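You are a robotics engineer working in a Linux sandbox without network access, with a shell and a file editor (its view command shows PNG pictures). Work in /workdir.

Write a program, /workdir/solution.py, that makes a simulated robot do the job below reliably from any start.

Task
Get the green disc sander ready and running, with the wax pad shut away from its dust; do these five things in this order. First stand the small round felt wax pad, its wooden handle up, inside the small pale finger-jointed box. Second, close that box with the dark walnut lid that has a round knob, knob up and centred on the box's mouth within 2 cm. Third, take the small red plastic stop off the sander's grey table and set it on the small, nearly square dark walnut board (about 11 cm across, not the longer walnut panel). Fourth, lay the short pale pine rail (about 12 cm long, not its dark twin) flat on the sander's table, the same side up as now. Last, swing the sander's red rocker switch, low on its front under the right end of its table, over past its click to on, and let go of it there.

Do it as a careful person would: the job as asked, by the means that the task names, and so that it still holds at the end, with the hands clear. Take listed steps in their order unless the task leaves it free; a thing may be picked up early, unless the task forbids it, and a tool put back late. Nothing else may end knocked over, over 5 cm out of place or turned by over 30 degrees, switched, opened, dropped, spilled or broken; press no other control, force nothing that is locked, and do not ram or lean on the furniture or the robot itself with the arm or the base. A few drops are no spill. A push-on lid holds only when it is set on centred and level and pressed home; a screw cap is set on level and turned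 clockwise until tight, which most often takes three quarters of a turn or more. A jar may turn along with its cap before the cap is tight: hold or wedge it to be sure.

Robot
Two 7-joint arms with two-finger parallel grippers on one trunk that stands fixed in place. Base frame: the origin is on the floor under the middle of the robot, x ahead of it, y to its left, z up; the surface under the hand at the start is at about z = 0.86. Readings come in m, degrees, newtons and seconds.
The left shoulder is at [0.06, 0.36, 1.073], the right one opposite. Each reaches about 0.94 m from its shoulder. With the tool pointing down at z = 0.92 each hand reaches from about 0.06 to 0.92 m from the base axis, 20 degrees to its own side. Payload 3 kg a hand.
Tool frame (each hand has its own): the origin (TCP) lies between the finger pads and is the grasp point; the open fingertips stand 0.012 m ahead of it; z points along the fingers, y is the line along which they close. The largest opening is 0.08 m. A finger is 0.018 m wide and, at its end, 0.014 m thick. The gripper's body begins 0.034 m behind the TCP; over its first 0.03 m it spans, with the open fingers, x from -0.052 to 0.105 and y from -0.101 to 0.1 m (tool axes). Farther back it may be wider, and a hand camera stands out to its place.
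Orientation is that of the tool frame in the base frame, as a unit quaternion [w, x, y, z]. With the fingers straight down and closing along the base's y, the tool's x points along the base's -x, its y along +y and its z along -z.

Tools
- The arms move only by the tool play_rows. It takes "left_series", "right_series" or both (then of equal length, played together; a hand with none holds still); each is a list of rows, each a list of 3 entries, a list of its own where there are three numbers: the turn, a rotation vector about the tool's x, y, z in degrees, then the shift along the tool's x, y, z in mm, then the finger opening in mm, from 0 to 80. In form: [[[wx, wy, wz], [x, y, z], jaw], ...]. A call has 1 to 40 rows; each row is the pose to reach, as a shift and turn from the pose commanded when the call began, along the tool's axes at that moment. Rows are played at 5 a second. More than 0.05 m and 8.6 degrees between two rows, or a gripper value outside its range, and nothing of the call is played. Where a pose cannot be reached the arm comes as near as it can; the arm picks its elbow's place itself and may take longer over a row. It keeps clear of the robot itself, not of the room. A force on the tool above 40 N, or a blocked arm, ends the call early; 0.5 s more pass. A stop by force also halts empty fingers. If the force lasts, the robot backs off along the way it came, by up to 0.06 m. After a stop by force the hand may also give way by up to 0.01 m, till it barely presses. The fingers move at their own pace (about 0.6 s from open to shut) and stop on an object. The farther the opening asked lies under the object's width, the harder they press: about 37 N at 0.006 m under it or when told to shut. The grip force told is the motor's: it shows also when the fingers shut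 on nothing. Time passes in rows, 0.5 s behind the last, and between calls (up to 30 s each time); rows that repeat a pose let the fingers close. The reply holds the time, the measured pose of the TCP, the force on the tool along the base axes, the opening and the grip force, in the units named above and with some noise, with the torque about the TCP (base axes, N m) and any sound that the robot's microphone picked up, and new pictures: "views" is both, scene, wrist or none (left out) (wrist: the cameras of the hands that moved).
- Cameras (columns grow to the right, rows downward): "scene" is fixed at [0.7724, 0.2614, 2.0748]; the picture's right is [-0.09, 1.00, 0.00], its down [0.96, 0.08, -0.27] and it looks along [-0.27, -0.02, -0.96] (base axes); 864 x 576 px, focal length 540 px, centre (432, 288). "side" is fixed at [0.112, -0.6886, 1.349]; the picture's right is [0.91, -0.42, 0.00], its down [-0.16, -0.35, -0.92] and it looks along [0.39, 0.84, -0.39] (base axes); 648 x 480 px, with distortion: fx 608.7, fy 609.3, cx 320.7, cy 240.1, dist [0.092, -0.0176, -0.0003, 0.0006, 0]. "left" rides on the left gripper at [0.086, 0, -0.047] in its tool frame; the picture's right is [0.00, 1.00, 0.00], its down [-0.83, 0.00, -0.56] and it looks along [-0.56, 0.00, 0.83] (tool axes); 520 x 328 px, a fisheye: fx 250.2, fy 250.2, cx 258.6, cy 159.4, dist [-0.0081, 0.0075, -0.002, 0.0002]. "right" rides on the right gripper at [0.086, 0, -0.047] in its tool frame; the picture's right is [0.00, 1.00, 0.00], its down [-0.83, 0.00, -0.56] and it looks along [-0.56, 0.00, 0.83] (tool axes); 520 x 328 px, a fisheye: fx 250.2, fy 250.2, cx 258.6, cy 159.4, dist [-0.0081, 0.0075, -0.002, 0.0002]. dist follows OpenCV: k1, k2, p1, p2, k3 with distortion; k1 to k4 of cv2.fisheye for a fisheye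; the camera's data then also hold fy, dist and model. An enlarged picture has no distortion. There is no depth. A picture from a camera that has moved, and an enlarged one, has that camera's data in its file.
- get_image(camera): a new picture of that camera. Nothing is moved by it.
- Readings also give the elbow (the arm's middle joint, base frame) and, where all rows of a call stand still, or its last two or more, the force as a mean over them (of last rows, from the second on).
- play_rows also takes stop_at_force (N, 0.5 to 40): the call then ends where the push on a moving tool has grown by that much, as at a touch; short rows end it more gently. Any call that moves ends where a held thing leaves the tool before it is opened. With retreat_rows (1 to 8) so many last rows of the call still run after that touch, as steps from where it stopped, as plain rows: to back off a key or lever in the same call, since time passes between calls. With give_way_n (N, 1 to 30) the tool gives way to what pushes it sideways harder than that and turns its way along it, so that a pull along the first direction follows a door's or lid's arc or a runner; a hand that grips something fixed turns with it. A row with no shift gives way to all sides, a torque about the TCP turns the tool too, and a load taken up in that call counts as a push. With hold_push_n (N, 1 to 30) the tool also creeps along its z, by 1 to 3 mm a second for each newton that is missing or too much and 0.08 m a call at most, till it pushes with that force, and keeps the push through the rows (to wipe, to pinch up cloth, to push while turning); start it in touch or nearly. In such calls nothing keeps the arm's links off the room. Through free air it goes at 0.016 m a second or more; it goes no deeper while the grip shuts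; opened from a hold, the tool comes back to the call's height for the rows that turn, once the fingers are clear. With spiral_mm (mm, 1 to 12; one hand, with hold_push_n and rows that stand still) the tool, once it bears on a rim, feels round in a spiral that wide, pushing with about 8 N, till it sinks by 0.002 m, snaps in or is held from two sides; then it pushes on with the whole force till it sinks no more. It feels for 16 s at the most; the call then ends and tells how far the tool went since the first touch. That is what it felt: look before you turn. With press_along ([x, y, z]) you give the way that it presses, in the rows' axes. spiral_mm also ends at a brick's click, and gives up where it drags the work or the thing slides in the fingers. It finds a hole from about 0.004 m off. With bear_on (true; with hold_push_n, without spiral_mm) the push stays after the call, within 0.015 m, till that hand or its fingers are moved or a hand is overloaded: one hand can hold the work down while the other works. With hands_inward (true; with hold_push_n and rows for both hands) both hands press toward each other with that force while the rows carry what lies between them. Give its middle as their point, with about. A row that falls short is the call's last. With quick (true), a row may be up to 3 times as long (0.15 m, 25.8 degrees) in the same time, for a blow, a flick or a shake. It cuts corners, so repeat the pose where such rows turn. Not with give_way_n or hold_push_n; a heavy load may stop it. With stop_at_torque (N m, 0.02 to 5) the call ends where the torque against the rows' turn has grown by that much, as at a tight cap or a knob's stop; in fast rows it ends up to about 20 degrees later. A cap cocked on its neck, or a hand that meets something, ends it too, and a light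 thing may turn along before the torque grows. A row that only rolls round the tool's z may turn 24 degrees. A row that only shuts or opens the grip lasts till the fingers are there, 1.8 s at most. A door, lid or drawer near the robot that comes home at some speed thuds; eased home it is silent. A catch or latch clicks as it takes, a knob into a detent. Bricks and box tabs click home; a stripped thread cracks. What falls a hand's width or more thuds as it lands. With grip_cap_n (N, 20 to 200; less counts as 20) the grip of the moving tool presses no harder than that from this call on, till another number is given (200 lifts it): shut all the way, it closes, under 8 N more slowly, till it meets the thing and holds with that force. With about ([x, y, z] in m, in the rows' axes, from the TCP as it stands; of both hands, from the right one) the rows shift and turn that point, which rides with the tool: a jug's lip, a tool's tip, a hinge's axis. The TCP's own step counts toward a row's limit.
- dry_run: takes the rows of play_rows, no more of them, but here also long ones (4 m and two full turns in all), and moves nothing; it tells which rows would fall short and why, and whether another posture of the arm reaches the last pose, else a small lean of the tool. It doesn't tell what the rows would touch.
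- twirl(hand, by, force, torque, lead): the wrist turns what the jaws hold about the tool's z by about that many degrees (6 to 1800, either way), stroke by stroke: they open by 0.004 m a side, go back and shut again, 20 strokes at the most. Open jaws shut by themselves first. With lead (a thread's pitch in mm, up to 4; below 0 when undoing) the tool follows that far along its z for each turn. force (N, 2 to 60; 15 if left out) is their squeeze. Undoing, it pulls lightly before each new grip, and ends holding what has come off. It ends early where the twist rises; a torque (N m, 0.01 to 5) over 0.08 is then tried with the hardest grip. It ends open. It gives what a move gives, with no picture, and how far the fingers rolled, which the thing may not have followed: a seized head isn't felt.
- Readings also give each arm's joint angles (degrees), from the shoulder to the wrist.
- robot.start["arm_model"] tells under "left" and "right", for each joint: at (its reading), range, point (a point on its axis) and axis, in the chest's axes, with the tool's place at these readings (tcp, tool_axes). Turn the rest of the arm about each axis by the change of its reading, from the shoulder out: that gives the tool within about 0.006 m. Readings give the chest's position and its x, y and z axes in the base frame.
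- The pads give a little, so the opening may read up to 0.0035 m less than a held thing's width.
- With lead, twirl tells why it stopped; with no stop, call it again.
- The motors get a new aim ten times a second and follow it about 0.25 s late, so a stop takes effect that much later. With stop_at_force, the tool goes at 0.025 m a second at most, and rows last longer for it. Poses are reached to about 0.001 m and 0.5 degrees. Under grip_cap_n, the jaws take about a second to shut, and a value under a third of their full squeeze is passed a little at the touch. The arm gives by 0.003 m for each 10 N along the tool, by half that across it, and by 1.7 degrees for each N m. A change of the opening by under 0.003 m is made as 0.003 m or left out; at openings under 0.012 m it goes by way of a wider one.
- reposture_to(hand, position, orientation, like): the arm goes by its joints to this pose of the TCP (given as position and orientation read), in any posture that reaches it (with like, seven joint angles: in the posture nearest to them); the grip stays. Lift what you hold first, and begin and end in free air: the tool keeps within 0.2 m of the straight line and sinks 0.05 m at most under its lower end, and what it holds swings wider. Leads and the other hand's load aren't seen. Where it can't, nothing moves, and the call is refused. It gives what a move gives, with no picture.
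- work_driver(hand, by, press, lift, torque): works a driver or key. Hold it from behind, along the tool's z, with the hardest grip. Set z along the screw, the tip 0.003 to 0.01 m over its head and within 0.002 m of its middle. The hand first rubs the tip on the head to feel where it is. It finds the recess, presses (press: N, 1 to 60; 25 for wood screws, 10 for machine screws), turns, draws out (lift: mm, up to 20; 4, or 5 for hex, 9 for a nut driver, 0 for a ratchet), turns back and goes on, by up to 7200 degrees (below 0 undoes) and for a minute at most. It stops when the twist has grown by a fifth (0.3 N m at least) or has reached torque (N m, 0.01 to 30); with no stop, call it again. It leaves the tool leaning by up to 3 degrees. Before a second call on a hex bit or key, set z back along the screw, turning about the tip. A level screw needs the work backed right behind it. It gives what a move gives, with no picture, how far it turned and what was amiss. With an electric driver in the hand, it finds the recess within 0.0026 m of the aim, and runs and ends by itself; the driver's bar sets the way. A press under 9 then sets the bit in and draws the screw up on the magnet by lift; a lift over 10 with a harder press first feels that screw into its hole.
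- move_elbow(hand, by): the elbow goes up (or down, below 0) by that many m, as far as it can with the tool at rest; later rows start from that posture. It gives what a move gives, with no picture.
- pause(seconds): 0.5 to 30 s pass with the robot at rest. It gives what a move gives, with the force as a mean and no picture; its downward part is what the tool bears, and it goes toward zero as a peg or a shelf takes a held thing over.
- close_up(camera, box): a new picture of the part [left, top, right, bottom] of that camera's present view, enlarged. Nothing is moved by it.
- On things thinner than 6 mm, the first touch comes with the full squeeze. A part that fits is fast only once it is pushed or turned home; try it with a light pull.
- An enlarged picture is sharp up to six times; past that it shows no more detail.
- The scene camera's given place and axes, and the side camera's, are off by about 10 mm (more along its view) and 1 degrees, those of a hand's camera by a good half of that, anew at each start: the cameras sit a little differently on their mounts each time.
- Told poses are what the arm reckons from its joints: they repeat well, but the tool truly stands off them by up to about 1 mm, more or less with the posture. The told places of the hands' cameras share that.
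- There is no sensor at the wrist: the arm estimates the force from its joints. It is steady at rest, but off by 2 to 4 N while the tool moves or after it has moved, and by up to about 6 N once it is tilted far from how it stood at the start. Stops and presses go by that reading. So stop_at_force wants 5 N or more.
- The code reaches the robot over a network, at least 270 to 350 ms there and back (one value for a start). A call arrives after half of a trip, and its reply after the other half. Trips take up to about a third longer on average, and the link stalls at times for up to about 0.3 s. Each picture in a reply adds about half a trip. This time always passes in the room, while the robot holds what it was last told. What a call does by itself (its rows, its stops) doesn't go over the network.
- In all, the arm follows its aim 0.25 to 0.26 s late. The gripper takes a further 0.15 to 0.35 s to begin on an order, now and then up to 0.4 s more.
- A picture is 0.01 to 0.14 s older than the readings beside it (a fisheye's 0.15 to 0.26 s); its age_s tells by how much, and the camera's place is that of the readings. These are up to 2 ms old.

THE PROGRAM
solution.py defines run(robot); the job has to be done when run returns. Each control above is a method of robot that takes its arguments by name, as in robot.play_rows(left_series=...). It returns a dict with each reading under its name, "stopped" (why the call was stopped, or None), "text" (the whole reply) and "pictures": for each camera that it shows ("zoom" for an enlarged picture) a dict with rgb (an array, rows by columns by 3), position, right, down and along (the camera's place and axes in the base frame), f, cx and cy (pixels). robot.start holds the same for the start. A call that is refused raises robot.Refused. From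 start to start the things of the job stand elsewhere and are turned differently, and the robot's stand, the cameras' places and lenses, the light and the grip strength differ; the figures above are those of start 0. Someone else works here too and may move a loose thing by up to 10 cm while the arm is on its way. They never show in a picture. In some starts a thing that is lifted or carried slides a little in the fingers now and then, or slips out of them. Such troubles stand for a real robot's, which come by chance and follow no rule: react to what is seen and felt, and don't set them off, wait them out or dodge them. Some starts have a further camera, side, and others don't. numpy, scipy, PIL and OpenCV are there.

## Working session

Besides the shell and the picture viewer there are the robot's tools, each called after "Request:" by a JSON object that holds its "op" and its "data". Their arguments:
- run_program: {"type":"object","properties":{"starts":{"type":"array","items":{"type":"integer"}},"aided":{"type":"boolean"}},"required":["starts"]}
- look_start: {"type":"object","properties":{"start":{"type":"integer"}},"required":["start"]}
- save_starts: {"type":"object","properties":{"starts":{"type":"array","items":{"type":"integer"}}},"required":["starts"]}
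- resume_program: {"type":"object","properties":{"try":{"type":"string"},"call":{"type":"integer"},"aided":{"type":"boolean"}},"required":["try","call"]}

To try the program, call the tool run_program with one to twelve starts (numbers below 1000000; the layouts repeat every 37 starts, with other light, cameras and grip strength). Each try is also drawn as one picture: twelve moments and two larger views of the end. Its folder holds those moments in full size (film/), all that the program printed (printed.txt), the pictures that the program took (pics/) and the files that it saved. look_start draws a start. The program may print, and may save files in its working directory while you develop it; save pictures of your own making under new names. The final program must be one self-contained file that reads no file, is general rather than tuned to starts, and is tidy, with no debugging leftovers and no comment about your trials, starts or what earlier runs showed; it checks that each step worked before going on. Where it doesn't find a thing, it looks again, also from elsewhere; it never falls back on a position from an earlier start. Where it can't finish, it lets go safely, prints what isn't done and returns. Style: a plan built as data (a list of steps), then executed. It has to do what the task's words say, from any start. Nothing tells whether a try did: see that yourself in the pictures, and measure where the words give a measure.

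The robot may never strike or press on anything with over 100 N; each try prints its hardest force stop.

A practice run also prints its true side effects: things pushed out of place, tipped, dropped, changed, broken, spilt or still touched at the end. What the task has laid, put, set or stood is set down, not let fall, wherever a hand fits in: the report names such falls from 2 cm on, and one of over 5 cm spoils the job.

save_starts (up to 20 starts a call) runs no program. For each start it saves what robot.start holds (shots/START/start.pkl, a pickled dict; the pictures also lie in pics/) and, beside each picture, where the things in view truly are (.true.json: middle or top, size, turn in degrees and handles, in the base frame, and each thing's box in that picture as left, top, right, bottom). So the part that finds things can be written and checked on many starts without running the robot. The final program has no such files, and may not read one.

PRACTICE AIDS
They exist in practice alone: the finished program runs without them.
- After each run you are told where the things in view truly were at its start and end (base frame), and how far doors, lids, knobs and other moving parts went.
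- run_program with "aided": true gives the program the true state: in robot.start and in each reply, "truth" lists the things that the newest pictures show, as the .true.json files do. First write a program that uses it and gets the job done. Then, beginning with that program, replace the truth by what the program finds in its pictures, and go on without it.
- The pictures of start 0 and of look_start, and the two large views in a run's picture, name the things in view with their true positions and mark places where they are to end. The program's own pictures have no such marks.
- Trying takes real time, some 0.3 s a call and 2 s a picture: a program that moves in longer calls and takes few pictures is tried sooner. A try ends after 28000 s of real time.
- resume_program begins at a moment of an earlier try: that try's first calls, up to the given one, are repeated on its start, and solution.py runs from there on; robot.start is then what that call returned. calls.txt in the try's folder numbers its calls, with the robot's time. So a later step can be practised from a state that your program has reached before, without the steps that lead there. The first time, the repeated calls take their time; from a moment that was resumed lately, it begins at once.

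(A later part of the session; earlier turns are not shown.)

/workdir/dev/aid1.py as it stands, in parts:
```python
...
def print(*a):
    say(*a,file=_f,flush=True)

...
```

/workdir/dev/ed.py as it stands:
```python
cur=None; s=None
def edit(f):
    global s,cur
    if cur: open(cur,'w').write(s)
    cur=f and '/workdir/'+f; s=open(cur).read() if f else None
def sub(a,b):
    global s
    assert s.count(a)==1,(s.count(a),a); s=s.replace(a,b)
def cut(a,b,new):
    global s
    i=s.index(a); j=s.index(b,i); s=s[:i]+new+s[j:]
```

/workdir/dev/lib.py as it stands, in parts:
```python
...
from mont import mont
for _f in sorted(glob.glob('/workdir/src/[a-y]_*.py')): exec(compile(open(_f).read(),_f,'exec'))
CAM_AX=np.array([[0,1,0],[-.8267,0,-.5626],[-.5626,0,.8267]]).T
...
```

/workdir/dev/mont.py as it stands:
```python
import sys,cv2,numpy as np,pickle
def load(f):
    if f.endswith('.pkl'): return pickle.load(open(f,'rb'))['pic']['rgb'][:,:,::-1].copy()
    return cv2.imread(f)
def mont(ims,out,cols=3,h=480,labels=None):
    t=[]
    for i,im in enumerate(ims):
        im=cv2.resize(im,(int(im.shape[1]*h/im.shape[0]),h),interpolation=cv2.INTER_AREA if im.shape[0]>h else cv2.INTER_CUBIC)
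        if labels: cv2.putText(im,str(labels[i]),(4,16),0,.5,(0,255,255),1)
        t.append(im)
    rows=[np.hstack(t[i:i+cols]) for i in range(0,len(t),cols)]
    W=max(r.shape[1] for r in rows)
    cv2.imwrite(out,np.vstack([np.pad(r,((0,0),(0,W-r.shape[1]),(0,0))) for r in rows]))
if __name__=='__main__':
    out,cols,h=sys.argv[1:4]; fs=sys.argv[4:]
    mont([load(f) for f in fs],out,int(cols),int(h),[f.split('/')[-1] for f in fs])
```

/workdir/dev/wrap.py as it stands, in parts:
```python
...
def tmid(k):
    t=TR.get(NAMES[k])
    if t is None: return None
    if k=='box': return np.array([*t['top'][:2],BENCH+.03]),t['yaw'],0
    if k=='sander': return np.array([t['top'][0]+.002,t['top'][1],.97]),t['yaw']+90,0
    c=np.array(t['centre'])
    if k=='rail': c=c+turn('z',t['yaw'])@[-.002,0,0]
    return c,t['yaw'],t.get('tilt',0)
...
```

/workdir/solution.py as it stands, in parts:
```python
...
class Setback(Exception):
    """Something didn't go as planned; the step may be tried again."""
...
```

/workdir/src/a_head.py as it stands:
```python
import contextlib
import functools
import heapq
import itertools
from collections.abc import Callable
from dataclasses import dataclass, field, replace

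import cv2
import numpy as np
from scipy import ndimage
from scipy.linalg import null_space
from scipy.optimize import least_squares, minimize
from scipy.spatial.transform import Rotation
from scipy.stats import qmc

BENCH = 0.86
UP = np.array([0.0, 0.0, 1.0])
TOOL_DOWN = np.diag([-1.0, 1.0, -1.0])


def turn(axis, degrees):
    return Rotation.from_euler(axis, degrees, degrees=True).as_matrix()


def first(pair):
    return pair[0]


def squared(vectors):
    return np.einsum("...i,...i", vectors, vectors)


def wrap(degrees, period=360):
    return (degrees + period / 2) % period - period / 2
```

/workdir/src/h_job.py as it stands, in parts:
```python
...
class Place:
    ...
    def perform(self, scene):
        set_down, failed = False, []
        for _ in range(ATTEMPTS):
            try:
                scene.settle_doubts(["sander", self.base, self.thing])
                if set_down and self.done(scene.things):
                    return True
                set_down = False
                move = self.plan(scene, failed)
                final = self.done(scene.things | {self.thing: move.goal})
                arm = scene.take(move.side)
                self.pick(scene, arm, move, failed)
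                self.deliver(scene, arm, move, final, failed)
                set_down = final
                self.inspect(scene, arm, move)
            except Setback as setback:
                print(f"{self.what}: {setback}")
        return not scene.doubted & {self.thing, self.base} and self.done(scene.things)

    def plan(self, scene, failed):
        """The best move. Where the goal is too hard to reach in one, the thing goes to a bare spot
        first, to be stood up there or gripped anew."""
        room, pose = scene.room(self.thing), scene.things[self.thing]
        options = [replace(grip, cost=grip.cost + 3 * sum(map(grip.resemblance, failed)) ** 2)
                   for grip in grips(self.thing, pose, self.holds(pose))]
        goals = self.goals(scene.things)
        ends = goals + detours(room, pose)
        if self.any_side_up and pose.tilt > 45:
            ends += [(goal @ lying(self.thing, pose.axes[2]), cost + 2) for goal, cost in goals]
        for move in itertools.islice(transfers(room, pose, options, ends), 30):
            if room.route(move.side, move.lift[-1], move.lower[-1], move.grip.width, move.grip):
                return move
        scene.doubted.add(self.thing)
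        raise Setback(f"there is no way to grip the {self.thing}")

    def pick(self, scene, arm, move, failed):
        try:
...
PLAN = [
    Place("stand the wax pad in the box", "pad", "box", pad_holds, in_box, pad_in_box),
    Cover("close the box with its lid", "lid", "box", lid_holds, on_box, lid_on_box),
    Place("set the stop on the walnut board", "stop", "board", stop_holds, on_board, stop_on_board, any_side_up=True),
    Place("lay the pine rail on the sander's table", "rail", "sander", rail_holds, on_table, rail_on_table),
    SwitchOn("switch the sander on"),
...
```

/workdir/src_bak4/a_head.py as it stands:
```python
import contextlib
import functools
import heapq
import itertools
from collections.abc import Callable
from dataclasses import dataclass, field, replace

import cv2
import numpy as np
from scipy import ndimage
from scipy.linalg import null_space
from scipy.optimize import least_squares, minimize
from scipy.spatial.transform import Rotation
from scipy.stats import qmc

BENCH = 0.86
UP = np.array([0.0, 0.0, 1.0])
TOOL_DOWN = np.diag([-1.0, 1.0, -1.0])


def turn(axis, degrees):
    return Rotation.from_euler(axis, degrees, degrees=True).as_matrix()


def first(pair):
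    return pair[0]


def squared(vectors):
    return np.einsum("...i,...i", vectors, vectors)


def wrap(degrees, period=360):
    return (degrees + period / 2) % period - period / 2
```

```bash
cd /workdir; sed -n '/plan rail/,$p' runs/030_start49/detail.txt | cut -c1-170 | head -24; echo ======; sed -n '/plan stop/,$p' runs/030_start56/detail.txt | cut -c1-190 | head -50; echo =====; python3 dev/sum.py 030 58 61 | cut -c1-150
```

```text
plan rail left 6.1 [-1.  0.  0.] [-111.    0.    0.] w 45 final True tilt 0 3.9 t 541.0
  shows hover_rail rail 0.72 2.0 [0.0, -1.0, 0.0] y0.4 tilt0/0
  picked 0.0448 t 567.2
  HOOK drop rail plain [0.7303, 0.1653, 1.0616]
   deliver raised the left arm lost the rail t 580.5
   TRUTH moved wood chip [-130. -215. -200.] 0 t 620.6
  fallen rail 0.56 [0.0, -1.0, 0.4] y-0.1 tilt0/0 6 6
  located rail t 624.6
   plan raised there is no way to grip the rail t 624.6
   TRUTH moved wood chip [130. 115.   0.] 0 t 651.6
  standing rail 0.7 [-0.7, -0.4, 0.4] y-0.1 tilt0/0 6
  located rail t 654.6
   plan raised there is no way to grip the rail t 654.6
  standing rail 0.68 [-0.5, -0.4, 0.4] y0.0 tilt0/0 6
  located rail t 680.4
   plan raised there is no way to grip the rail t 680.4
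  standing rail 0.71 [-0.9, -0.3, 0.4] y0.0 tilt0/0 6
  located rail t 706.8
   plan raised there is no way to grip the rail t 706.8
  standing rail 0.71 [-0.9, -0.4, 0.4] y-0.0 tilt0/0 6
  located rail t 733.6
   plan raised there is no way to grip the rail t 733.6
  standing rail 0.68 [-0.8, -0.4, 0.4] y-0.0 tilt0/0 6
  located rail t 759.6
======
plan stop left 3.4 [-198.   40.    0.] [-139.   40.    0.] w 28 final True tilt 0 0.5 t 322.6
  shows hover_stop stop 0.69 0.8 [-0.2, -0.2, -0.0] y1.6 tilt0/0
  picked 0.0276 t 350.3
   stop: stopped in row 5 (left hand): the held thing left the tool; the commanded p None [0.8099, 0.1008, 1.0284] [-0.9, 0.7, -0.4] 0.0
   deliver raised the left arm stopped in row 5 (left hand): the held thing left the tool t 355.0
  fallen stop 0.48 [-2.0, -1.5, -1.0] y1.3 tilt0/0 6 5
  located stop t 398.3
plan stop left 3.6 [-19. -20.  -0.] [ 11. -20.   0.] w 28 final True tilt 0 0.8 t 398.3
  shows hover_stop stop 0.55 2.8 [-2.0, -1.5, -1.0] y1.3 tilt0/0
  picked 0.0276 t 417.4
   stop: stopped in row 6 (left hand): the held thing left the tool; the commanded p None [0.7977, 0.0971, 1.0309] [-0.3, -0.6, 0.3] 0.0
   deliver raised the left arm stopped in row 6 (left hand): the held thing left the tool t 423.0
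  fallen stop 0.54 [-1.1, -0.3, -1.1] y0.3 tilt0/0 6 4
  located stop t 476.0
plan stop left 9.4 [-25. -20.   0.] [ 11. -20.  -0.] w 28 final True tilt 0 0.7 t 476.0
  shows hover_stop stop 0.02 5.2 [9.9, -56.3, -1.1] y0.3 tilt0/0
   pick raised the stop may not be where it was t 487.6
  standing stop 0.59 [-1.8, -1.5, -1.1] y-0.7 tilt0/0 5
  located stop t 513.6
plan stop left 5.3 [-46. -10.   0.] [ 21. -10.  -0.] w 37 final True tilt 0 0.5 t 513.6
  shows hover_stop stop 0.46 0.7 [-1.8, -1.5, -1.1] y-0.7 tilt0/0
  picked 0.0274 t 529.2
  HOOK drop stop plain [0.8122, 0.2206, 1.0074]
   deliver raised the left arm lost the stop t 538.6
  fallen stop 0.64 [-2.1, -0.6, -2.0] y2.5 tilt90/90 6 6
  located stop t 593.6
   plan raised there is no way to grip the stop t 593.6
   TRUTH moved wood chip [  0. 100. 200.] 0 t 616.1
   TRUTH moved wood chip [   0. -100. -200.] 0 t 627.9
  fallen stop 0.68 [-1.4, -0.2, -1.6] y-0.6 tilt90/90 4 6
  located stop t 627.9
   plan raised there is no way to grip the stop t 627.9
   TRUTH moved wood chip [  0. 100. 200.] 0 t 650.4
   TRUTH moved wood chip [   0. -100. -200.] 0 t 662.3
  fallen stop 0.68 [-0.9, -1.0, -2.7] y-0.9 tilt92/90 4 6
  located stop t 662.3
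   plan raised there is no way to grip the stop t 662.3
   TRUTH moved wood chip [  0. 100. 200.] 0 t 684.6
   TRUTH moved wood chip [   0. -100. -200.] 0 t 696.4
  fallen stop 0.69 [-1.2, -0.5, -2.2] y-1.7 tilt90/90 4 4
  located stop t 696.4
   plan raised there is no way to grip the stop t 696.4
   TRUTH moved wood chip [  0. 100. 200.] 0 t 718.4
   TRUTH moved wood chip [   0. -100. -200.] 0 t 730.2
  fallen stop 0.69 [-1.4, -0.3, -1.9] y-0.3 tilt90/90 4 6
  located stop t 730.2
   plan raised there is no way to grip the stop t 730.2
   TRUTH moved wood chip [  0. 100. 200.] 0 t 752.2
   TRUTH moved wood chip [   0. -100. -200.] 0 t 764.1
  fallen stop 0.69 [-1.4, -0.3, -0.9] y-1.0 tilt90/90 4 4
=====
== 030_start58 min merit (0.52, 'pad') max err 1.5 end t 964.7
    HOOK drop pad plain [0.7151, -0.0678, 0.9789]
    deliver raised the right arm lost the pad t 134.8
    fallen pad 0.57 [-0.2, 2.2, -0.4] y0.4 tilt104/105 6 2
    plan pad left 21.6 [-79. -20.  -0.] [-60.  56.   0.] w 28 final False tilt 28 15.5 t 180.1
    stop: stopped in row 7 (left hand): the force on the tool changed by as much as w 12 [0.6118, 0.0405, 0.9016] [0.7, 1.1, 2.7] 0.0382
    pick raised the fingers were stopped short of the pad t 220.9
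    fallen pad 0.64 [-0.9, 0.4, -0.8] y0.3 tilt107/105 6 4
    plan pad right 24.4 [ 11.   0. -17.] [ 81.   0. -17.] w 50 final False tilt 107 14.8 t 256.0
    fallen pad 0.64 [-0.3, 0.4, -1.2] y-0.1 tilt108/105 6 4
    plan pad left 19.3 [-11. -20.  -0.] [-17.  60.   0.] w 28 final False tilt 28 19.0 t 341.9
    fallen pad 0.59 [-1.0, 0.3, 0.3] y0.5 tilt0/0 6 3
    HOOK drop lid plain [0.6192, -0.146, 0.9826]
    line_up raised the right arm lost the lid t 518.8
    deliver raised the right arm lost the lid t 522.3
    fallen lid 0.63 [-0.3, 0.6, 0.1] y-0.2 tilt0/0 6 13
    plan stop left 21.2 [-180.   40.    0.] [-176.   40.    0.] w 42 final True tilt 0 1.9 t 601.9
    TRUTH moved red rail stop [-7.  1.  0.] 0 t 634.8
    HOOK drop stop plain [0.9481, 0.3836, 0.958]
    deliver raised the left arm lost the stop t 647.6
    fallen stop 0.62 [-1.1, -0.4, 0.3] y-1.3 tilt0/0 4 4
    plan stop left 9.1 [-181.   40.    0.] [-186.   40.    0.] w 36 final True tilt 0 1.8 t 683.2
    HOOK drop rail plain [0.7425, 0.2801, 1.0158]
    deliver raised the left arm lost the rail t 756.7
    fallen rail 0.73 [-1.8, -0.1, 1.0] y-0.1 tilt0/0 6 3
    plan rail left 11.8 [-185.   20.    0.] [-120.   20.    0.] w 45 final False tilt 0 2.9 t 790.5
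    pick raised the rail may not be where it was t 844.2
    standing rail 0.67 [-0.5, -0.0, 0.0] y0.6 tilt0/0 6
    pressed right 0.08 [ 84. -24. -48.] 0.22
== 030_start61 min merit (0.59, 'board') max err 2.1 end t 941.6
    stop: stopped in row 5 (right hand): the held thing left the tool; the commanded  None [0.5261, -0.012, 0.938] [0.0, -0.6, 1.0] 0.0
    deliver raised the right arm stopped in row 5 (right hand): the held thing left the tool t 123.6
    fallen pad 0.59 [1.4, -0.9, 0.6] y0.4 tilt0/0 6 2
    HOOK drop pad plain [0.7529, -0.1394, 0.9779]
    deliver raised the right arm lost the pad t 185.1
    fallen pad 0.55 [1.2, 1.1, -0.3] y-0.0 tilt104/105 6 3
    plan pad right 29.5 [ 21.   0. -14.] [ 91.   0. -14.] w 50 final False tilt 104 11.2 t 217.4
    stop: stopped in row 8 (right hand): the force on the tool changed by as much as  12 [0.6681, -0.0535, 0.9095] [-1.7, -0.4, 4.0] 0.0599
    pick raised the fingers were stopped short of the pad t 243.7
    fallen pad 0.6 [1.5, 1.7, -1.0] y-0.1 tilt104/105 6 3
    plan pad left 25.1 [ 22.   0. -14.] [-48.   0. -14.] w 14 final False tilt 104 13.1 t 278.2
    inhand [0.4, 2.6, 4.0] y-0.1 tilt104/104 0.0148
    down [ 0.1 -0.1  4.2] t 328.9
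    fallen pad 0.62 [2.2, 1.5, -0.1] y0.2 tilt104/105 6 2
    plan pad left 23.1 [-138.  -20.    0.] [-120.   56.    0.] w 28 final False tilt 28 28.0 t 366.2
    down [-0.1 -0.1  2.3] t 416.9
    fallen pad 0.55 [1.4, 0.7, 0.6] y-0.0 tilt0/0 6 2
    HOOK drop lid plain [0.5698, -0.0935, 0.9794]
    line_up raised the right arm lost the lid t 533.6
    deliver raised the right arm lost the lid t 537.2
    fallen lid 0.66 [1.7, -0.1, -0.1] y-0.3 tilt0/0 6 14
    stop: stopped in row 4 (right hand): the held thing left the tool; the commanded  None [0.4845, -0.0807, 0.9213] [-1.5, -0.7, -1.4] 0.0
    line_up raised the right arm stopped in row 4 (right hand): the held thing left the tool t 598.3
    deliver raised the right arm stopped in row 4 (right hand): the held thing left the tool t 602.1
    fallen lid 0.63 [1.1, -0.8, 0.1] y0.3 tilt0/0 6 8
    HOOK drop stop plain [0.8588, 0.2343, 1.032]
    deliver raised the left arm lost the stop t 720.0
    fallen stop 0.57 [1.0, 0.7, 1.1] y0.8 tilt3/0 5 4
    down [ 0.2 -0.1  2.3] t 783.0
    HOOK drop rail plain [0.5082, 0.2951, 0.9668]
    deliver raised the left arm lost the rail t 820.1
    fallen rail 0.67 [0.7, 0.7, 0.6] y0.6 tilt0/0 6 4
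```

View /workdir/runs/030_start49/film.png

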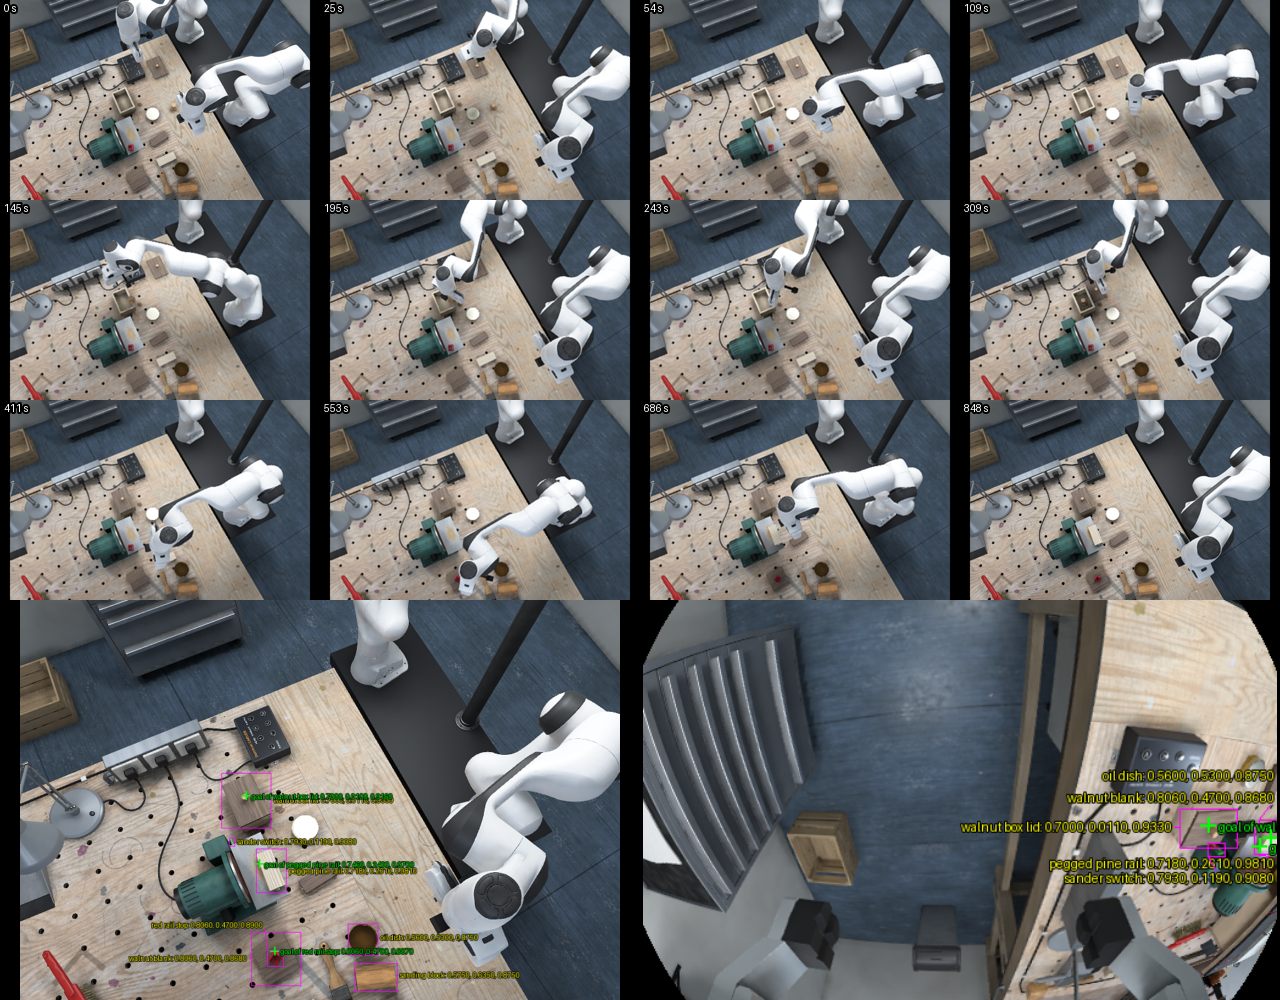

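```bash
cd /workdir; grep -c "left the tool" runs/02[5-8]_*/detail.txt | grep -v ":0"; grep -A3 "plan stop" runs/028_start56/detail.txt | cut -c1-150; cat > /tmp/e3.py <<'E'
exec(open('/workdir/dev/ed.py').read())
edit('src/h_job.py')
sub('''                move = self.plan(scene, failed)
                final =''','''                if (move := self.plan(scene, failed)) is None:
                    if self.done(scene.things):
                        return True
                    scene.doubted.add(self.thing)
                    raise Setback(f"there is no way to grip the {self.thing}")
                final =''')
sub('''        """The best move. Where the goal is too hard to reach in one, the thing goes to a bare spot
        first, to be stood up there or gripped anew."""''','''        """The best move, or None. Where the goal is too hard to reach in one, the thing goes to a
        bare spot first, to be stood up there or gripped anew."""''')
sub('''        scene.doubted.add(self.thing)
        raise Setback(f"there is no way to grip the {self.thing}")

    def pick''','''        return None

    def pick''')
edit('src/a_head.py')
s='''"""Gets the disc sander ready and running, with the wax pad shut away in its box.

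The hands' cameras first tour the bench. Their mounts are calibrated on the wood's grain, the things
of the job are found by fitting their shapes to the pictures, and all else goes into a height map.
Then the steps of PLAN are carried out in turn. Each one plans a grip and a free way, looks again
just before it acts, checks the outcome, and after a setback finds the thing anew and tries again.

Lengths are in metres and angles in degrees, in the robot's base frame, unless stated otherwise.
"""

'''+s
edit(None)
import glob,re
for f in sorted(glob.glob('/workdir/src/[a-y]_*.py')):
    t=open(f).read().strip('\n')+'\n'
    open(f,'w').write(t if 'a_head' in f else '\n\n'+t)
E
python3 /tmp/e3.py; sed -i 's/m=r; log(.plan./m=r; m and log("plan"/' dev/wrap.py; grep -n 'def pl' dev/wrap.py | cut -c1-120; cat src/[a-y]_*.py > solution.py; python3 -m pyflakes solution.py 2>&1 | head; python3 -m pycodestyle --max-line-length=120 solution.py 2>&1| head; awk 'length>120' solution.py; python3 - <<'E'
import ast,re,collections
s=open('/workdir/solution.py').read(); t=ast.parse(s)
names=set()
for n in ast.walk(t):
    if isinstance(n,(ast.FunctionDef,ast.ClassDef)): names.add(n.name)
    if isinstance(n,(ast.Import,ast.ImportFrom)): names|={a.asname or a.name for a in n.names}
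    if isinstance(n,ast.Name) and isinstance(n.ctx,ast.Store): names.add(n.id)
    if isinstance(n,ast.Attribute) and isinstance(n.ctx,ast.Store): names.add(n.attr)
    if isinstance(n,ast.arg): names.add(n.arg)
print([n for n in names if len(re.findall(r'\b'+n+r'\b',s))<2])
for f in ast.walk(t):
    if isinstance(f,ast.FunctionDef):
        st={n.id for n in ast.walk(f) if isinstance(n,ast.Name) and isinstance(n.ctx,ast.Store)}|{a.arg for a in f.args.args}
        ld={n.id for n in ast.walk(f) if isinstance(n,ast.Name) and isinstance(n.ctx,ast.Load)}
        u=st-ld-{'_','self'}
        if u: print(f.name,u)
print(len(s),s.count('\n'))
E
```

```text
runs/025_start38/detail.txt:3
runs/026_start42/detail.txt:3
runs/027_start52/detail.txt:6
63:    def pl(r,dt,st,*a): m=r; m and log("plan",st.thing,m.side,round(m.cost,1),angles(m.side,m.lift[0]).round(),angles
python3.13: No module named pyflakes
python3.13: No module named pycodestyle
['__matmul__']
lid_holds {'pose'}
pick {'cost'}
78979 1714grep: runs/028_start56/detail.txt: No such file or directory
```

Request:
{"op": "run_program", "data": {"starts": [100,101,102,103,104,105]}}

```text
start 100: the program ran to its end; ended at 509 s after 178 calls; force stops 0; side effects: none; picture: runs/031_start100/film.png
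truly, at the start (base frame, m): felt wax pad middle [0.606, -0.139, 0.885], turned 21.0 degrees; finger-jointed box top [0.7, -0.09, 0.865], turned -90.0 degrees; walnut box lid middle [0.383, -0.304, 0.877], turned -90.0 degrees; box mouth top [0.7, -0.09, 0.916], turned -90.0 degrees; red rail stop middle [0.723, 0.127, 0.985], turned -180.0 degrees; walnut blank middle [0.892, 0.39, 0.868], turned -89.0 degrees; pegged pine rail middle [0.505, 0.308, 0.871], turned 164.0 degrees; sander table top [0.746, 0.14, 0.97], turned -90.0 degrees; sander switch middle [0.793, 0.019, 0.908], turned to -11.0 degrees (shut -11.0, open 11.0); carver power button middle [0.555, -0.228, 0.911], slid to -0.0 (shut 0.0, open 0.002); head down button middle [0.532, -0.272, 0.911], slid to -0.0 (shut 0.0, open 0.002); head up button middle [0.575, -0.272, 0.911], slid to -0.0 (shut 0.0, open 0.002); carriage back button middle [0.532, -0.313, 0.911], slid to -0.0 (shut 0.0, open 0.002); carriage forward button middle [0.575, -0.313, 0.911], slid to -0.0 (shut 0.0, open 0.002); gantry return button middle [0.532, -0.354, 0.911], slid to -0.0 (shut 0.0, open 0.002); gantry away button middle [0.575, -0.354, 0.911], slid to -0.0 (shut 0.0, open 0.002)
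truly, at the end (base frame, m): felt wax pad middle [0.702, -0.098, 0.89], turned 18.0 degrees; walnut box lid middle [0.703, -0.097, 0.933], turned -92.0 degrees; box mouth top [0.703, -0.098, 0.916], turned -92.0 degrees; red rail stop middle [0.89, 0.391, 0.891], turned 180.0 degrees; walnut blank middle [0.892, 0.39, 0.868], turned -89.0 degrees; pegged pine rail middle [0.745, 0.104, 0.981], turned 69.0 degrees; sander table top [0.746, 0.14, 0.97], turned -90.0 degrees; sander switch middle [0.793, 0.019, 0.908], turned to 11.0 degrees (shut -11.0, open 11.0); sanding block middle [0.575, 0.535, 0.875], turned -19.0 degrees; gantry return button middle [0.532, -0.354, 0.911], slid to -0.0 (shut 0.0, open 0.002)
truly, parts that move: sander switch turns from -11 (shut) to 11 (open) degrees: -11 at the start, -11 to 11 on the way, 11 at the end; carver power button slides from 0 (shut) to 2 (open) mm: -0 at the start, -0 to -0 on the way, -0 at the end; head down button slides from 0 (shut) to 2 (open) mm: -0 at the start, -0 to -0 on the way, -0 at the end; head up button slides from 0 (shut) to 2 (open) mm: -0 at the start, -0 to -0 on the way, -0 at the end; carriage back button slides from 0 (shut) to 2 (open) mm: -0 at the start, -0 to -0 on the way, -0 at the end; carriage forward button slides from 0 (shut) to 2 (open) mm: -0 at the start, -0 to -0 on the way, -0 at the end; gantry return button slides from 0 (shut) to 2 (open) mm: -0 at the start, -0 to -0 on the way, -0 at the end; gantry away button slides from 0 (shut) to 2 (open) mm: -0 at the start, -0 to -0 on the way, -0 at the end
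Done: stand the wax pad in the box
close the box with its lid: the fingers missed the lid
close the box with its lid: the left arm stopped in row 6 (left hand): the held thing left the tool
close the box with its lid: the lid may not be where it was
Done: close the box with its lid
Done: set the stop on the walnut board
Done: lay the pine rail on the sander's table
Done: switch the sander on

start 101: the program ran to its end; ended at 293 s after 104 calls; force stops 0; side effects: none; picture: runs/031_start101/film.png
truly, at the start (base frame, m): felt wax pad middle [0.671, 0.297, 0.885], turned 99.0 degrees; finger-jointed box top [0.7, 0.16, 0.865], turned -90.0 degrees; walnut box lid middle [0.34, 0.364, 0.877], turned -90.0 degrees; box mouth top [0.7, 0.16, 0.916], turned -90.0 degrees; red rail stop middle [0.725, 0.458, 0.985], turned 43.0 degrees; walnut blank middle [0.84, 0.66, 0.868], turned -13.0 degrees; pegged pine rail middle [0.436, 0.601, 0.871], turned 125.0 degrees; sander table top [0.746, 0.39, 0.97], turned -90.0 degrees; sander switch middle [0.793, 0.269, 0.908], turned to -11.0 degrees (shut -11.0, open 11.0); carver power button middle [0.555, 0.022, 0.911], slid to -0.0 (shut 0.0, open 0.002); head down button middle [0.532, -0.022, 0.911], slid to -0.0 (shut 0.0, open 0.002); head up button middle [0.575, -0.022, 0.911], slid to -0.0 (shut 0.0, open 0.002); carriage back button middle [0.532, -0.063, 0.911], slid to -0.0 (shut 0.0, open 0.002); carriage forward button middle [0.575, -0.063, 0.911], slid to -0.0 (shut 0.0, open 0.002); gantry return button middle [0.532, -0.104, 0.911], slid to -0.0 (shut 0.0, open 0.002); pegged walnut rail middle [0.602, 0.465, 0.871], turned 7.0 degrees
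truly, at the end (base frame, m): felt wax pad middle [0.701, 0.16, 0.89], turned 89.0 degrees; walnut box lid middle [0.701, 0.16, 0.933], turned -92.0 degrees; box mouth top [0.701, 0.159, 0.916], turned -92.0 degrees; red rail stop middle [0.842, 0.66, 0.891], turned 92.0 degrees; walnut blank middle [0.84, 0.66, 0.868], turned -13.0 degrees; pegged pine rail middle [0.746, 0.357, 0.981], turned 69.0 degrees; sander table top [0.746, 0.39, 0.97], turned -90.0 degrees; sander switch middle [0.793, 0.269, 0.908], turned to 10.9 degrees (shut -11.0, open 11.0); oil dish middle [0.56, 0.68, 0.875], turned -82.0 degrees
truly, parts that move: sander switch turns from -11 (shut) to 11 (open) degrees: -11 at the start, -11 to 10.9 on the way, 10.9 at the end; carver power button slides from 0 (shut) to 2 (open) mm: -0 at the start, -0 to -0 on the way, -0 at the end; head down button slides from 0 (shut) to 2 (open) mm: -0 at the start, -0 to -0 on the way, -0 at the end; head up button slides from 0 (shut) to 2 (open) mm: -0 at the start, -0 to -0 on the way, -0 at the end; carriage back button slides from 0 (shut) to 2 (open) mm: -0 at the start, -0 to -0 on the way, -0 at the end; carriage forward button slides from 0 (shut) to 2 (open) mm: -0 at the start, -0 to -0 on the way, -0 at the end; gantry return button slides from 0 (shut) to 2 (open) mm: -0 at the start, -0 to -0 on the way, -0 at the end; gantry away button slides from 0 (shut) to 2 (open) mm: -0 at the start, -0 to -0 on the way, -0 at the end
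Done: stand the wax pad in the box
Done: close the box with its lid
Done: set the stop on the walnut board
Done: lay the pine rail on the sander's table
Done: switch the sander on

start 102: the program ran to its end; ended at 433 s after 156 calls; force stops 0; side effects: none; picture: runs/031_start102/film.png
truly, at the start (base frame, m): felt wax pad middle [0.526, 0.016, 0.885], turned -40.0 degrees; finger-jointed box top [0.7, 0.06, 0.865], turned -90.0 degrees; walnut box lid middle [0.314, -0.068, 0.877], turned -90.0 degrees; box mouth top [0.7, 0.06, 0.916], turned -90.0 degrees; red rail stop middle [0.745, 0.237, 0.985], turned -63.0 degrees; walnut blank middle [0.814, 0.545, 0.868], turned -132.0 degrees; pegged pine rail middle [0.405, 0.387, 0.871], turned -41.0 degrees; sander table top [0.746, 0.29, 0.97], turned -90.0 degrees; sander switch middle [0.793, 0.169, 0.908], turned to -11.0 degrees (shut -11.0, open 11.0); carver power button middle [0.555, -0.078, 0.911], slid to -0.0 (shut 0.0, open 0.002); head down button middle [0.532, -0.122, 0.911], slid to -0.0 (shut 0.0, open 0.002); head up button middle [0.575, -0.122, 0.911], slid to -0.0 (shut 0.0, open 0.002); carriage back button middle [0.532, -0.163, 0.911], slid to -0.0 (shut 0.0, open 0.002); carriage forward button middle [0.575, -0.163, 0.911], slid to -0.0 (shut 0.0, open 0.002); gantry return button middle [0.532, -0.204, 0.911], slid to -0.0 (shut 0.0, open 0.002); gantry away button middle [0.575, -0.204, 0.911], slid to -0.0 (shut 0.0, open 0.002)
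truly, at the end (base frame, m): felt wax pad middle [0.699, 0.056, 0.89], turned -52.0 degrees; walnut box lid middle [0.7, 0.058, 0.933], turned -90.0 degrees; box mouth top [0.701, 0.057, 0.916], turned -90.0 degrees; red rail stop middle [0.814, 0.545, 0.891], turned -88.0 degrees; walnut blank middle [0.814, 0.545, 0.868], turned -132.0 degrees; pegged pine rail middle [0.738, 0.257, 0.981], turned -104.0 degrees; sander table top [0.746, 0.29, 0.97], turned -90.0 degrees; sander switch middle [0.793, 0.169, 0.908], turned to 10.9 degrees (shut -11.0, open 11.0); oil dish middle [0.56, 0.58, 0.875], turned -82.0 degrees; sanding block middle [0.575, 0.685, 0.875], turned -19.0 degrees
truly, parts that move: sander switch turns from -11 (shut) to 11 (open) degrees: -11 at the start, -11 to 10.9 on the way, 10.9 at the end; carver power button slides from 0 (shut) to 2 (open) mm: -0 at the start, -0 to -0 on the way, -0 at the end; head down button slides from 0 (shut) to 2 (open) mm: -0 at the start, -0 to -0 on the way, -0 at the end; head up button slides from 0 (shut) to 2 (open) mm: -0 at the start, -0 to -0 on the way, -0 at the end; carriage back button slides from 0 (shut) to 2 (open) mm: -0 at the start, -0 to -0 on the way, -0 at the end; carriage forward button slides from 0 (shut) to 2 (open) mm: -0 at the start, -0 to -0 on the way, -0 at the end; gantry return button slides from 0 (shut) to 2 (open) mm: -0 at the start, -0 to -0 on the way, -0 at the end; gantry away button slides from 0 (shut) to 2 (open) mm: -0 at the start, -0 to -0 on the way, -0 at the end
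stand the wax pad in the box: the pad may not be where it was
stand the wax pad in the box: the fingers missed the pad
stand the wax pad in the box: the pad may not be where it was
Done: stand the wax pad in the box
Done: close the box with its lid
Done: set the stop on the walnut board
Done: lay the pine rail on the sander's table
Done: switch the sander on

start 103: the program ran to its end; ended at 340 s after 121 calls; force stops 0; side effects: none; picture: runs/031_start103/film.png
truly, at the start (base frame, m): felt wax pad middle [0.684, 0.205, 0.885], turned -82.0 degrees; finger-jointed box top [0.7, 0.06, 0.865], turned -90.0 degrees; walnut box lid middle [0.304, 0.001, 0.877], turned -90.0 degrees; box mouth top [0.7, 0.06, 0.916], turned -90.0 degrees; red rail stop middle [0.747, 0.377, 0.985], turned 5.0 degrees; walnut blank middle [0.821, 0.528, 0.868], turned 77.0 degrees; pegged pine rail middle [0.472, 0.439, 0.871], turned 4.0 degrees; sander table top [0.746, 0.29, 0.97], turned -90.0 degrees; sander switch middle [0.793, 0.169, 0.908], turned to -11.0 degrees (shut -11.0, open 11.0); carver power button middle [0.555, -0.078, 0.911], slid to -0.0 (shut 0.0, open 0.002); head down button middle [0.532, -0.122, 0.911], slid to -0.0 (shut 0.0, open 0.002); head up button middle [0.575, -0.122, 0.911], slid to -0.0 (shut 0.0, open 0.002); carriage back button middle [0.532, -0.163, 0.911], slid to -0.0 (shut 0.0, open 0.002); carriage forward button middle [0.575, -0.163, 0.911], slid to -0.0 (shut 0.0, open 0.002); gantry return button middle [0.532, -0.204, 0.911], slid to -0.0 (shut 0.0, open 0.002); gantry away button middle [0.575, -0.204, 0.911], slid to -0.0 (shut 0.0, open 0.002)
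truly, at the end (base frame, m): felt wax pad middle [0.7, 0.061, 0.89], turned -129.0 degrees; walnut box lid middle [0.7, 0.059, 0.933], turned -90.0 degrees; box mouth top [0.7, 0.06, 0.916], turned -90.0 degrees; red rail stop middle [0.823, 0.528, 0.891], turned 3.0 degrees; walnut blank middle [0.821, 0.528, 0.868], turned 77.0 degrees; pegged pine rail middle [0.739, 0.257, 0.981], turned -104.0 degrees; sander table top [0.746, 0.29, 0.97], turned -90.0 degrees; sander switch middle [0.793, 0.169, 0.908], turned to 11.0 degrees (shut -11.0, open 11.0); oil dish middle [0.56, 0.58, 0.875], turned -82.0 degrees; sanding block middle [0.575, 0.685, 0.875], turned -19.0 degrees
truly, parts that move: sander switch turns from -11 (shut) to 11 (open) degrees: -11 at the start, -11 to 11 on the way, 11 at the end; carver power button slides from 0 (shut) to 2 (open) mm: -0 at the start, -0 to -0 on the way, -0 at the end; head down button slides from 0 (shut) to 2 (open) mm: -0 at the start, -0 to -0 on the way, -0 at the end; head up button slides from 0 (shut) to 2 (open) mm: -0 at the start, -0 to -0 on the way, -0 at the end; carriage back button slides from 0 (shut) to 2 (open) mm: -0 at the start, -0 to -0 on the way, -0 at the end; carriage forward button slides from 0 (shut) to 2 (open) mm: -0 at the start, -0 to -0 on the way, -0 at the end; gantry return button slides from 0 (shut) to 2 (open) mm: -0 at the start, -0 to -0 on the way, -0 at the end; gantry away button slides from 0 (shut) to 2 (open) mm: -0 at the start, -0 to -0 on the way, -0 at the end
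stand the wax pad in the box: the pad may not be where it was
Done: stand the wax pad in the box
Done: close the box with its lid
Done: set the stop on the walnut board
Done: lay the pine rail on the sander's table
Done: switch the sander on

start 104: the program ran to its end; ended at 341 s after 122 calls; force stops 0; side effects: none; picture: runs/031_start104/film.png
truly, at the start (base frame, m): felt wax pad middle [0.507, 0.1, 0.885], turned 1.0 degrees; finger-jointed box top [0.7, 0.16, 0.865], turned -90.0 degrees; walnut box lid middle [0.338, 0.027, 0.877], turned -90.0 degrees; box mouth top [0.7, 0.16, 0.916], turned -90.0 degrees; red rail stop middle [0.766, 0.335, 0.985], turned -130.0 degrees; walnut blank middle [0.843, 0.646, 0.868], turned 50.0 degrees; pegged pine rail middle [0.682, 0.56, 0.871], turned -153.0 degrees; sander table top [0.746, 0.39, 0.97], turned -90.0 degrees; sander switch middle [0.793, 0.269, 0.908], turned to -11.0 degrees (shut -11.0, open 11.0); head down button middle [0.532, -0.022, 0.911], slid to -0.0 (shut 0.0, open 0.002); carriage back button middle [0.532, -0.063, 0.911], slid to -0.0 (shut 0.0, open 0.002); gantry return button middle [0.532, -0.104, 0.911], slid to -0.0 (shut 0.0, open 0.002); head up button middle [0.575, -0.022, 0.911], slid to -0.0 (shut 0.0, open 0.002); carver power button middle [0.555, 0.022, 0.911], slid to -0.0 (shut 0.0, open 0.002); carriage forward button middle [0.575, -0.063, 0.911], slid to -0.0 (shut 0.0, open 0.002); gantry away button middle [0.575, -0.104, 0.911], slid to -0.0 (shut 0.0, open 0.002)
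truly, at the end (base frame, m): felt wax pad middle [0.701, 0.161, 0.89], turned 52.0 degrees; walnut box lid middle [0.7, 0.161, 0.933], turned -90.0 degrees; box mouth top [0.7, 0.16, 0.916], turned -90.0 degrees; red rail stop middle [0.843, 0.645, 0.891], turned -160.0 degrees; walnut blank middle [0.843, 0.646, 0.868], turned 50.0 degrees; pegged pine rail middle [0.74, 0.349, 0.981], turned -104.0 degrees; sander table top [0.746, 0.39, 0.97], turned -90.0 degrees; sander switch middle [0.793, 0.269, 0.908], turned to 10.9 degrees (shut -11.0, open 11.0); oil dish middle [0.56, 0.68, 0.875], turned -82.0 degrees
truly, parts that move: sander switch turns from -11 (shut) to 11 (open) degrees: -11 at the start, -11 to 10.9 on the way, 10.9 at the end; head down button slides from 0 (shut) to 2 (open) mm: -0 at the start, -0 to -0 on the way, -0 at the end; carriage back button slides from 0 (shut) to 2 (open) mm: -0 at the start, -0 to -0 on the way, -0 at the end; gantry return button slides from 0 (shut) to 2 (open) mm: -0 at the start, -0 to -0 on the way, -0 at the end; head up button slides from 0 (shut) to 2 (open) mm: -0 at the start, -0 to -0 on the way, -0 at the end; carver power button slides from 0 (shut) to 2 (open) mm: -0 at the start, -0 to -0 on the way, -0 at the end; carriage forward button slides from 0 (shut) to 2 (open) mm: -0 at the start, -0 to -0 on the way, -0 at the end; gantry away button slides from 0 (shut) to 2 (open) mm: -0 at the start, -0 to -0 on the way, -0 at the end
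Done: stand the wax pad in the box
close the box with its lid: the fingers missed the lid
Done: close the box with its lid
Done: set the stop on the walnut board
Done: lay the pine rail on the sander's table
Done: switch the sander on

start 105: the program ran to its end; ended at 275 s after 103 calls; force stops 0; side effects: none; picture: runs/031_start105/film.png
truly, at the start (base frame, m): felt wax pad middle [0.411, 0.288, 0.885], turned -121.0 degrees; finger-jointed box top [0.7, 0.16, 0.865], turned -90.0 degrees; walnut box lid middle [0.443, 0.013, 0.877], turned -90.0 degrees; box mouth top [0.7, 0.16, 0.916], turned -90.0 degrees; red rail stop middle [0.728, 0.351, 0.985], turned 118.0 degrees; walnut blank middle [0.805, 0.596, 0.868], turned -32.0 degrees; pegged pine rail middle [0.643, 0.566, 0.871], turned -180.0 degrees; sander table top [0.746, 0.39, 0.97], turned -90.0 degrees; sander switch middle [0.793, 0.269, 0.908], turned to -11.0 degrees (shut -11.0, open 11.0); head down button middle [0.532, -0.022, 0.911], slid to -0.0 (shut 0.0, open 0.002); carver power button middle [0.555, 0.022, 0.911], slid to -0.0 (shut 0.0, open 0.002); carriage back button middle [0.532, -0.063, 0.911], slid to -0.0 (shut 0.0, open 0.002); head up button middle [0.575, -0.022, 0.911], slid to -0.0 (shut 0.0, open 0.002); carriage forward button middle [0.575, -0.063, 0.911], slid to -0.0 (shut 0.0, open 0.002); gantry return button middle [0.532, -0.104, 0.911], slid to -0.0 (shut 0.0, open 0.002); gantry away button middle [0.575, -0.104, 0.911], slid to -0.0 (shut 0.0, open 0.002)
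truly, at the end (base frame, m): felt wax pad middle [0.701, 0.159, 0.89], turned -127.0 degrees; walnut box lid middle [0.7, 0.16, 0.933], turned -90.0 degrees; box mouth top [0.7, 0.16, 0.916], turned -90.0 degrees; red rail stop middle [0.806, 0.595, 0.891], turned 118.0 degrees; walnut blank middle [0.805, 0.596, 0.868], turned -32.0 degrees; pegged pine rail middle [0.745, 0.351, 0.981], turned -110.0 degrees; sander table top [0.746, 0.39, 0.97], turned -90.0 degrees; sander switch middle [0.793, 0.269, 0.908], turned to 11.0 degrees (shut -11.0, open 11.0); oil dish middle [0.56, 0.68, 0.875], turned -82.0 degrees
truly, parts that move: sander switch turns from -11 (shut) to 11 (open) degrees: -11 at the start, -11 to 11 on the way, 11 at the end; head down button slides from 0 (shut) to 2 (open) mm: -0 at the start, -0 to -0 on the way, -0 at the end; carver power button slides from 0 (shut) to 2 (open) mm: -0 at the start, -0 to -0 on the way, -0 at the end; carriage back button slides from 0 (shut) to 2 (open) mm: -0 at the start, -0 to -0 on the way, -0 at the end; head up button slides from 0 (shut) to 2 (open) mm: -0 at the start, -0 to -0 on the way, -0 at the end; carriage forward button slides from 0 (shut) to 2 (open) mm: -0 at the start, -0 to -0 on the way, -0 at the end; gantry return button slides from 0 (shut) to 2 (open) mm: -0 at the start, -0 to -0 on the way, -0 at the end; gantry away button slides from 0 (shut) to 2 (open) mm: -0 at the start, -0 to -0 on the way, -0 at the end
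Done: stand the wax pad in the box
Done: close the box with its lid
Done: set the stop on the walnut board
Done: lay the pine rail on the sander's table
Done: switch the sander on
```

```bash
cd /workdir; ls runs/031_start104/pics | grep png | tr '\n' ' '; sed -n '44,66p' runs/031_start104/calls.txt | cut -c1-200; grep -c "fingers missed" runs/02[4568]*/printed.txt | grep -v ":0"
```

```text
000_left.png 000_right.png 000_scene.png 000_side.png 004_right.png 006_right.png 011_right.png 013_right.png 016_right.png 018_right.png 023_left.png 026_left.png 029_left.png 033_left.png 035_left.png 038_left.png 040_left.png 044_scene.png 049_left.png 057_left.png 064_left.png 068_left.png 078_left.png 080_left.png 083_left.png 085_left.png 087_left.png 090_left.png 094_left.png 101_left.png 108_left.png 112_left.png 119_left.png 125_left.png 130_left.png 143_left.png 146_left.png 44 132.5 s play_rows
45 135.5 s play_rows
46 137.4 s play_rows
47 140.1 s play_rows
48 141.9 s play_rows
49 142.3 s get_image
50 145.1 s play_rows
51 152.3 s play_rows
52 152.7 s get_image
53 154.8 s play_rows
54 159.2 s play_rows
55 161.3 s play_rows
56 163.2 s play_rows
57 166.1 s play_rows
58 172.1 s play_rows
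59 172.4 s get_image
60 178.6 s play_rows
61 178.9 s get_image
62 184.3 s play_rows
63 184.8 s get_image
64 189.3 s play_rows
65 189.7 s get_image
66 193.9 s play_rows
runs/025_start39/printed.txt:1
runs/025_start41/printed.txt:1
runs/025_start42/printed.txt:1
runs/026_start46/printed.txt:1
runs/028_start49/printed.txt:1
```

```bash
cd /workdir; P=runs/031_start104/pics; python3 dev/mont.py pics/a.png 3 328 $P/064_left.png $P/068_left.png $P/078_left.png $P/080_left.png $P/083_left.png $P/101_left.png; grep -B6 -A3 "fingers missed" runs/025_start39/detail.txt runs/025_start41/detail.txt runs/026_start46/detail.txt | cut -c6-170
```

```text
025_start39/detail.txt-  standing pad 0.53 [0.6, 0.3, 0.0] y0.2 tilt0/0 14
025_start39/detail.txt-  standing stop 0.63 [0.8, 1.4, 0.0] y-0.3 tilt0/0 14
025_start39/detail.txt-survey 98 t 65.1 set()
025_start39/detail.txt-plan pad left 0.0 [-30.   0.   0.] [-29.   0.   0.] w 28 final True tilt 0 0.6 t 65.1
025_start39/detail.txt-  shows hover_pad pad 0.55 0.4 [0.6, 0.3, 0.0] y0.2 tilt0/0
025_start39/detail.txt-   TRUTH moved felt wax pad [20. 92.  0.] 0 t 101.9
025_start39/detail.txt:   pick raised the fingers missed the pad t 108.9
025_start39/detail.txt-  standing pad 0.59 [0.6, 0.3, 0.0] y0.3 tilt0/0 6
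025_start39/detail.txt-  located pad t 126.9
025_start39/detail.txt-plan pad left 0.1 [-0. 10. -0.] [-4. 10.  0.] w 28 final True tilt 0 0.7 t 126.9

025_start41/detail.txt-   stop: stopped in row 11 (right hand): the force on the tool changed by as much as 6 [0.7517, -0.2408, 0.9043] [0.7, 0.4, 1.1] 0.0272
025_start41/detail.txt-  down [0.5 0.2 0.3] t 121.0
025_start41/detail.txt-  shows after_pad pad 0.58 0.4 [0.7, -0.8, 0.0] y-0.0 tilt0/0
025_start41/detail.txt-plan lid right 0.8 [-15.  10.   0.] [-15.  10.   0.] w 18 final True tilt 0 0.4 t 127.1
025_start41/detail.txt-  shows hover_lid lid 0.66 0.6 [1.3, -1.3, 0.0] y-0.4 tilt0/0
025_start41/detail.txt-   TRUTH moved walnut box lid [  5. -88.   0.] 0 t 138.7
025_start41/detail.txt:   pick raised the fingers missed the lid t 145.7
025_start41/detail.txt-  standing lid 0.6 [0.9, -0.3, 0.0] y0.2 tilt0/0 6
025_start41/detail.txt-  located lid t 165.2
025_start41/detail.txt-plan lid right 1.0 [-30.  20.   0.] [-30.  20.   0.] w 18 final True tilt 0 0.2 t 165.2

026_start46/detail.txt-   stop: stopped in row 12 (right hand): the force on the tool changed by as much as 6 [0.6998, -0.1887, 0.904] [0.5, 1.1, -0.3] 0.0273
026_start46/detail.txt-  down [ 0.5 -0.3  0. ] t 115.3
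026_start46/detail.txt-  shows after_pad pad 0.62 1.0 [-0.2, 0.3, 0.0] y0.0 tilt0/0
026_start46/detail.txt-plan lid right 0.9 [ 0. 20.  0.] [ 0. 20.  0.] w 18 final True tilt 0 0.1 t 121.3
026_start46/detail.txt-  shows hover_lid lid 0.73 1.4 [0.1, 1.7, 0.0] y0.1 tilt0/0
026_start46/detail.txt-   TRUTH moved walnut box lid [34. 74.  0.] 0 t 132.2
026_start46/detail.txt:   pick raised the fingers missed the lid t 139.1
026_start46/detail.txt-  standing lid 0.71 [-0.6, 1.3, 0.0] y0.6 tilt0/0 5
026_start46/detail.txt-  located lid t 156.7
026_start46/detail.txt-plan lid right 0.7 [16. 10.  0.] [15. 10.  0.] w 18 final True tilt 0 0.3 t 156.7
```

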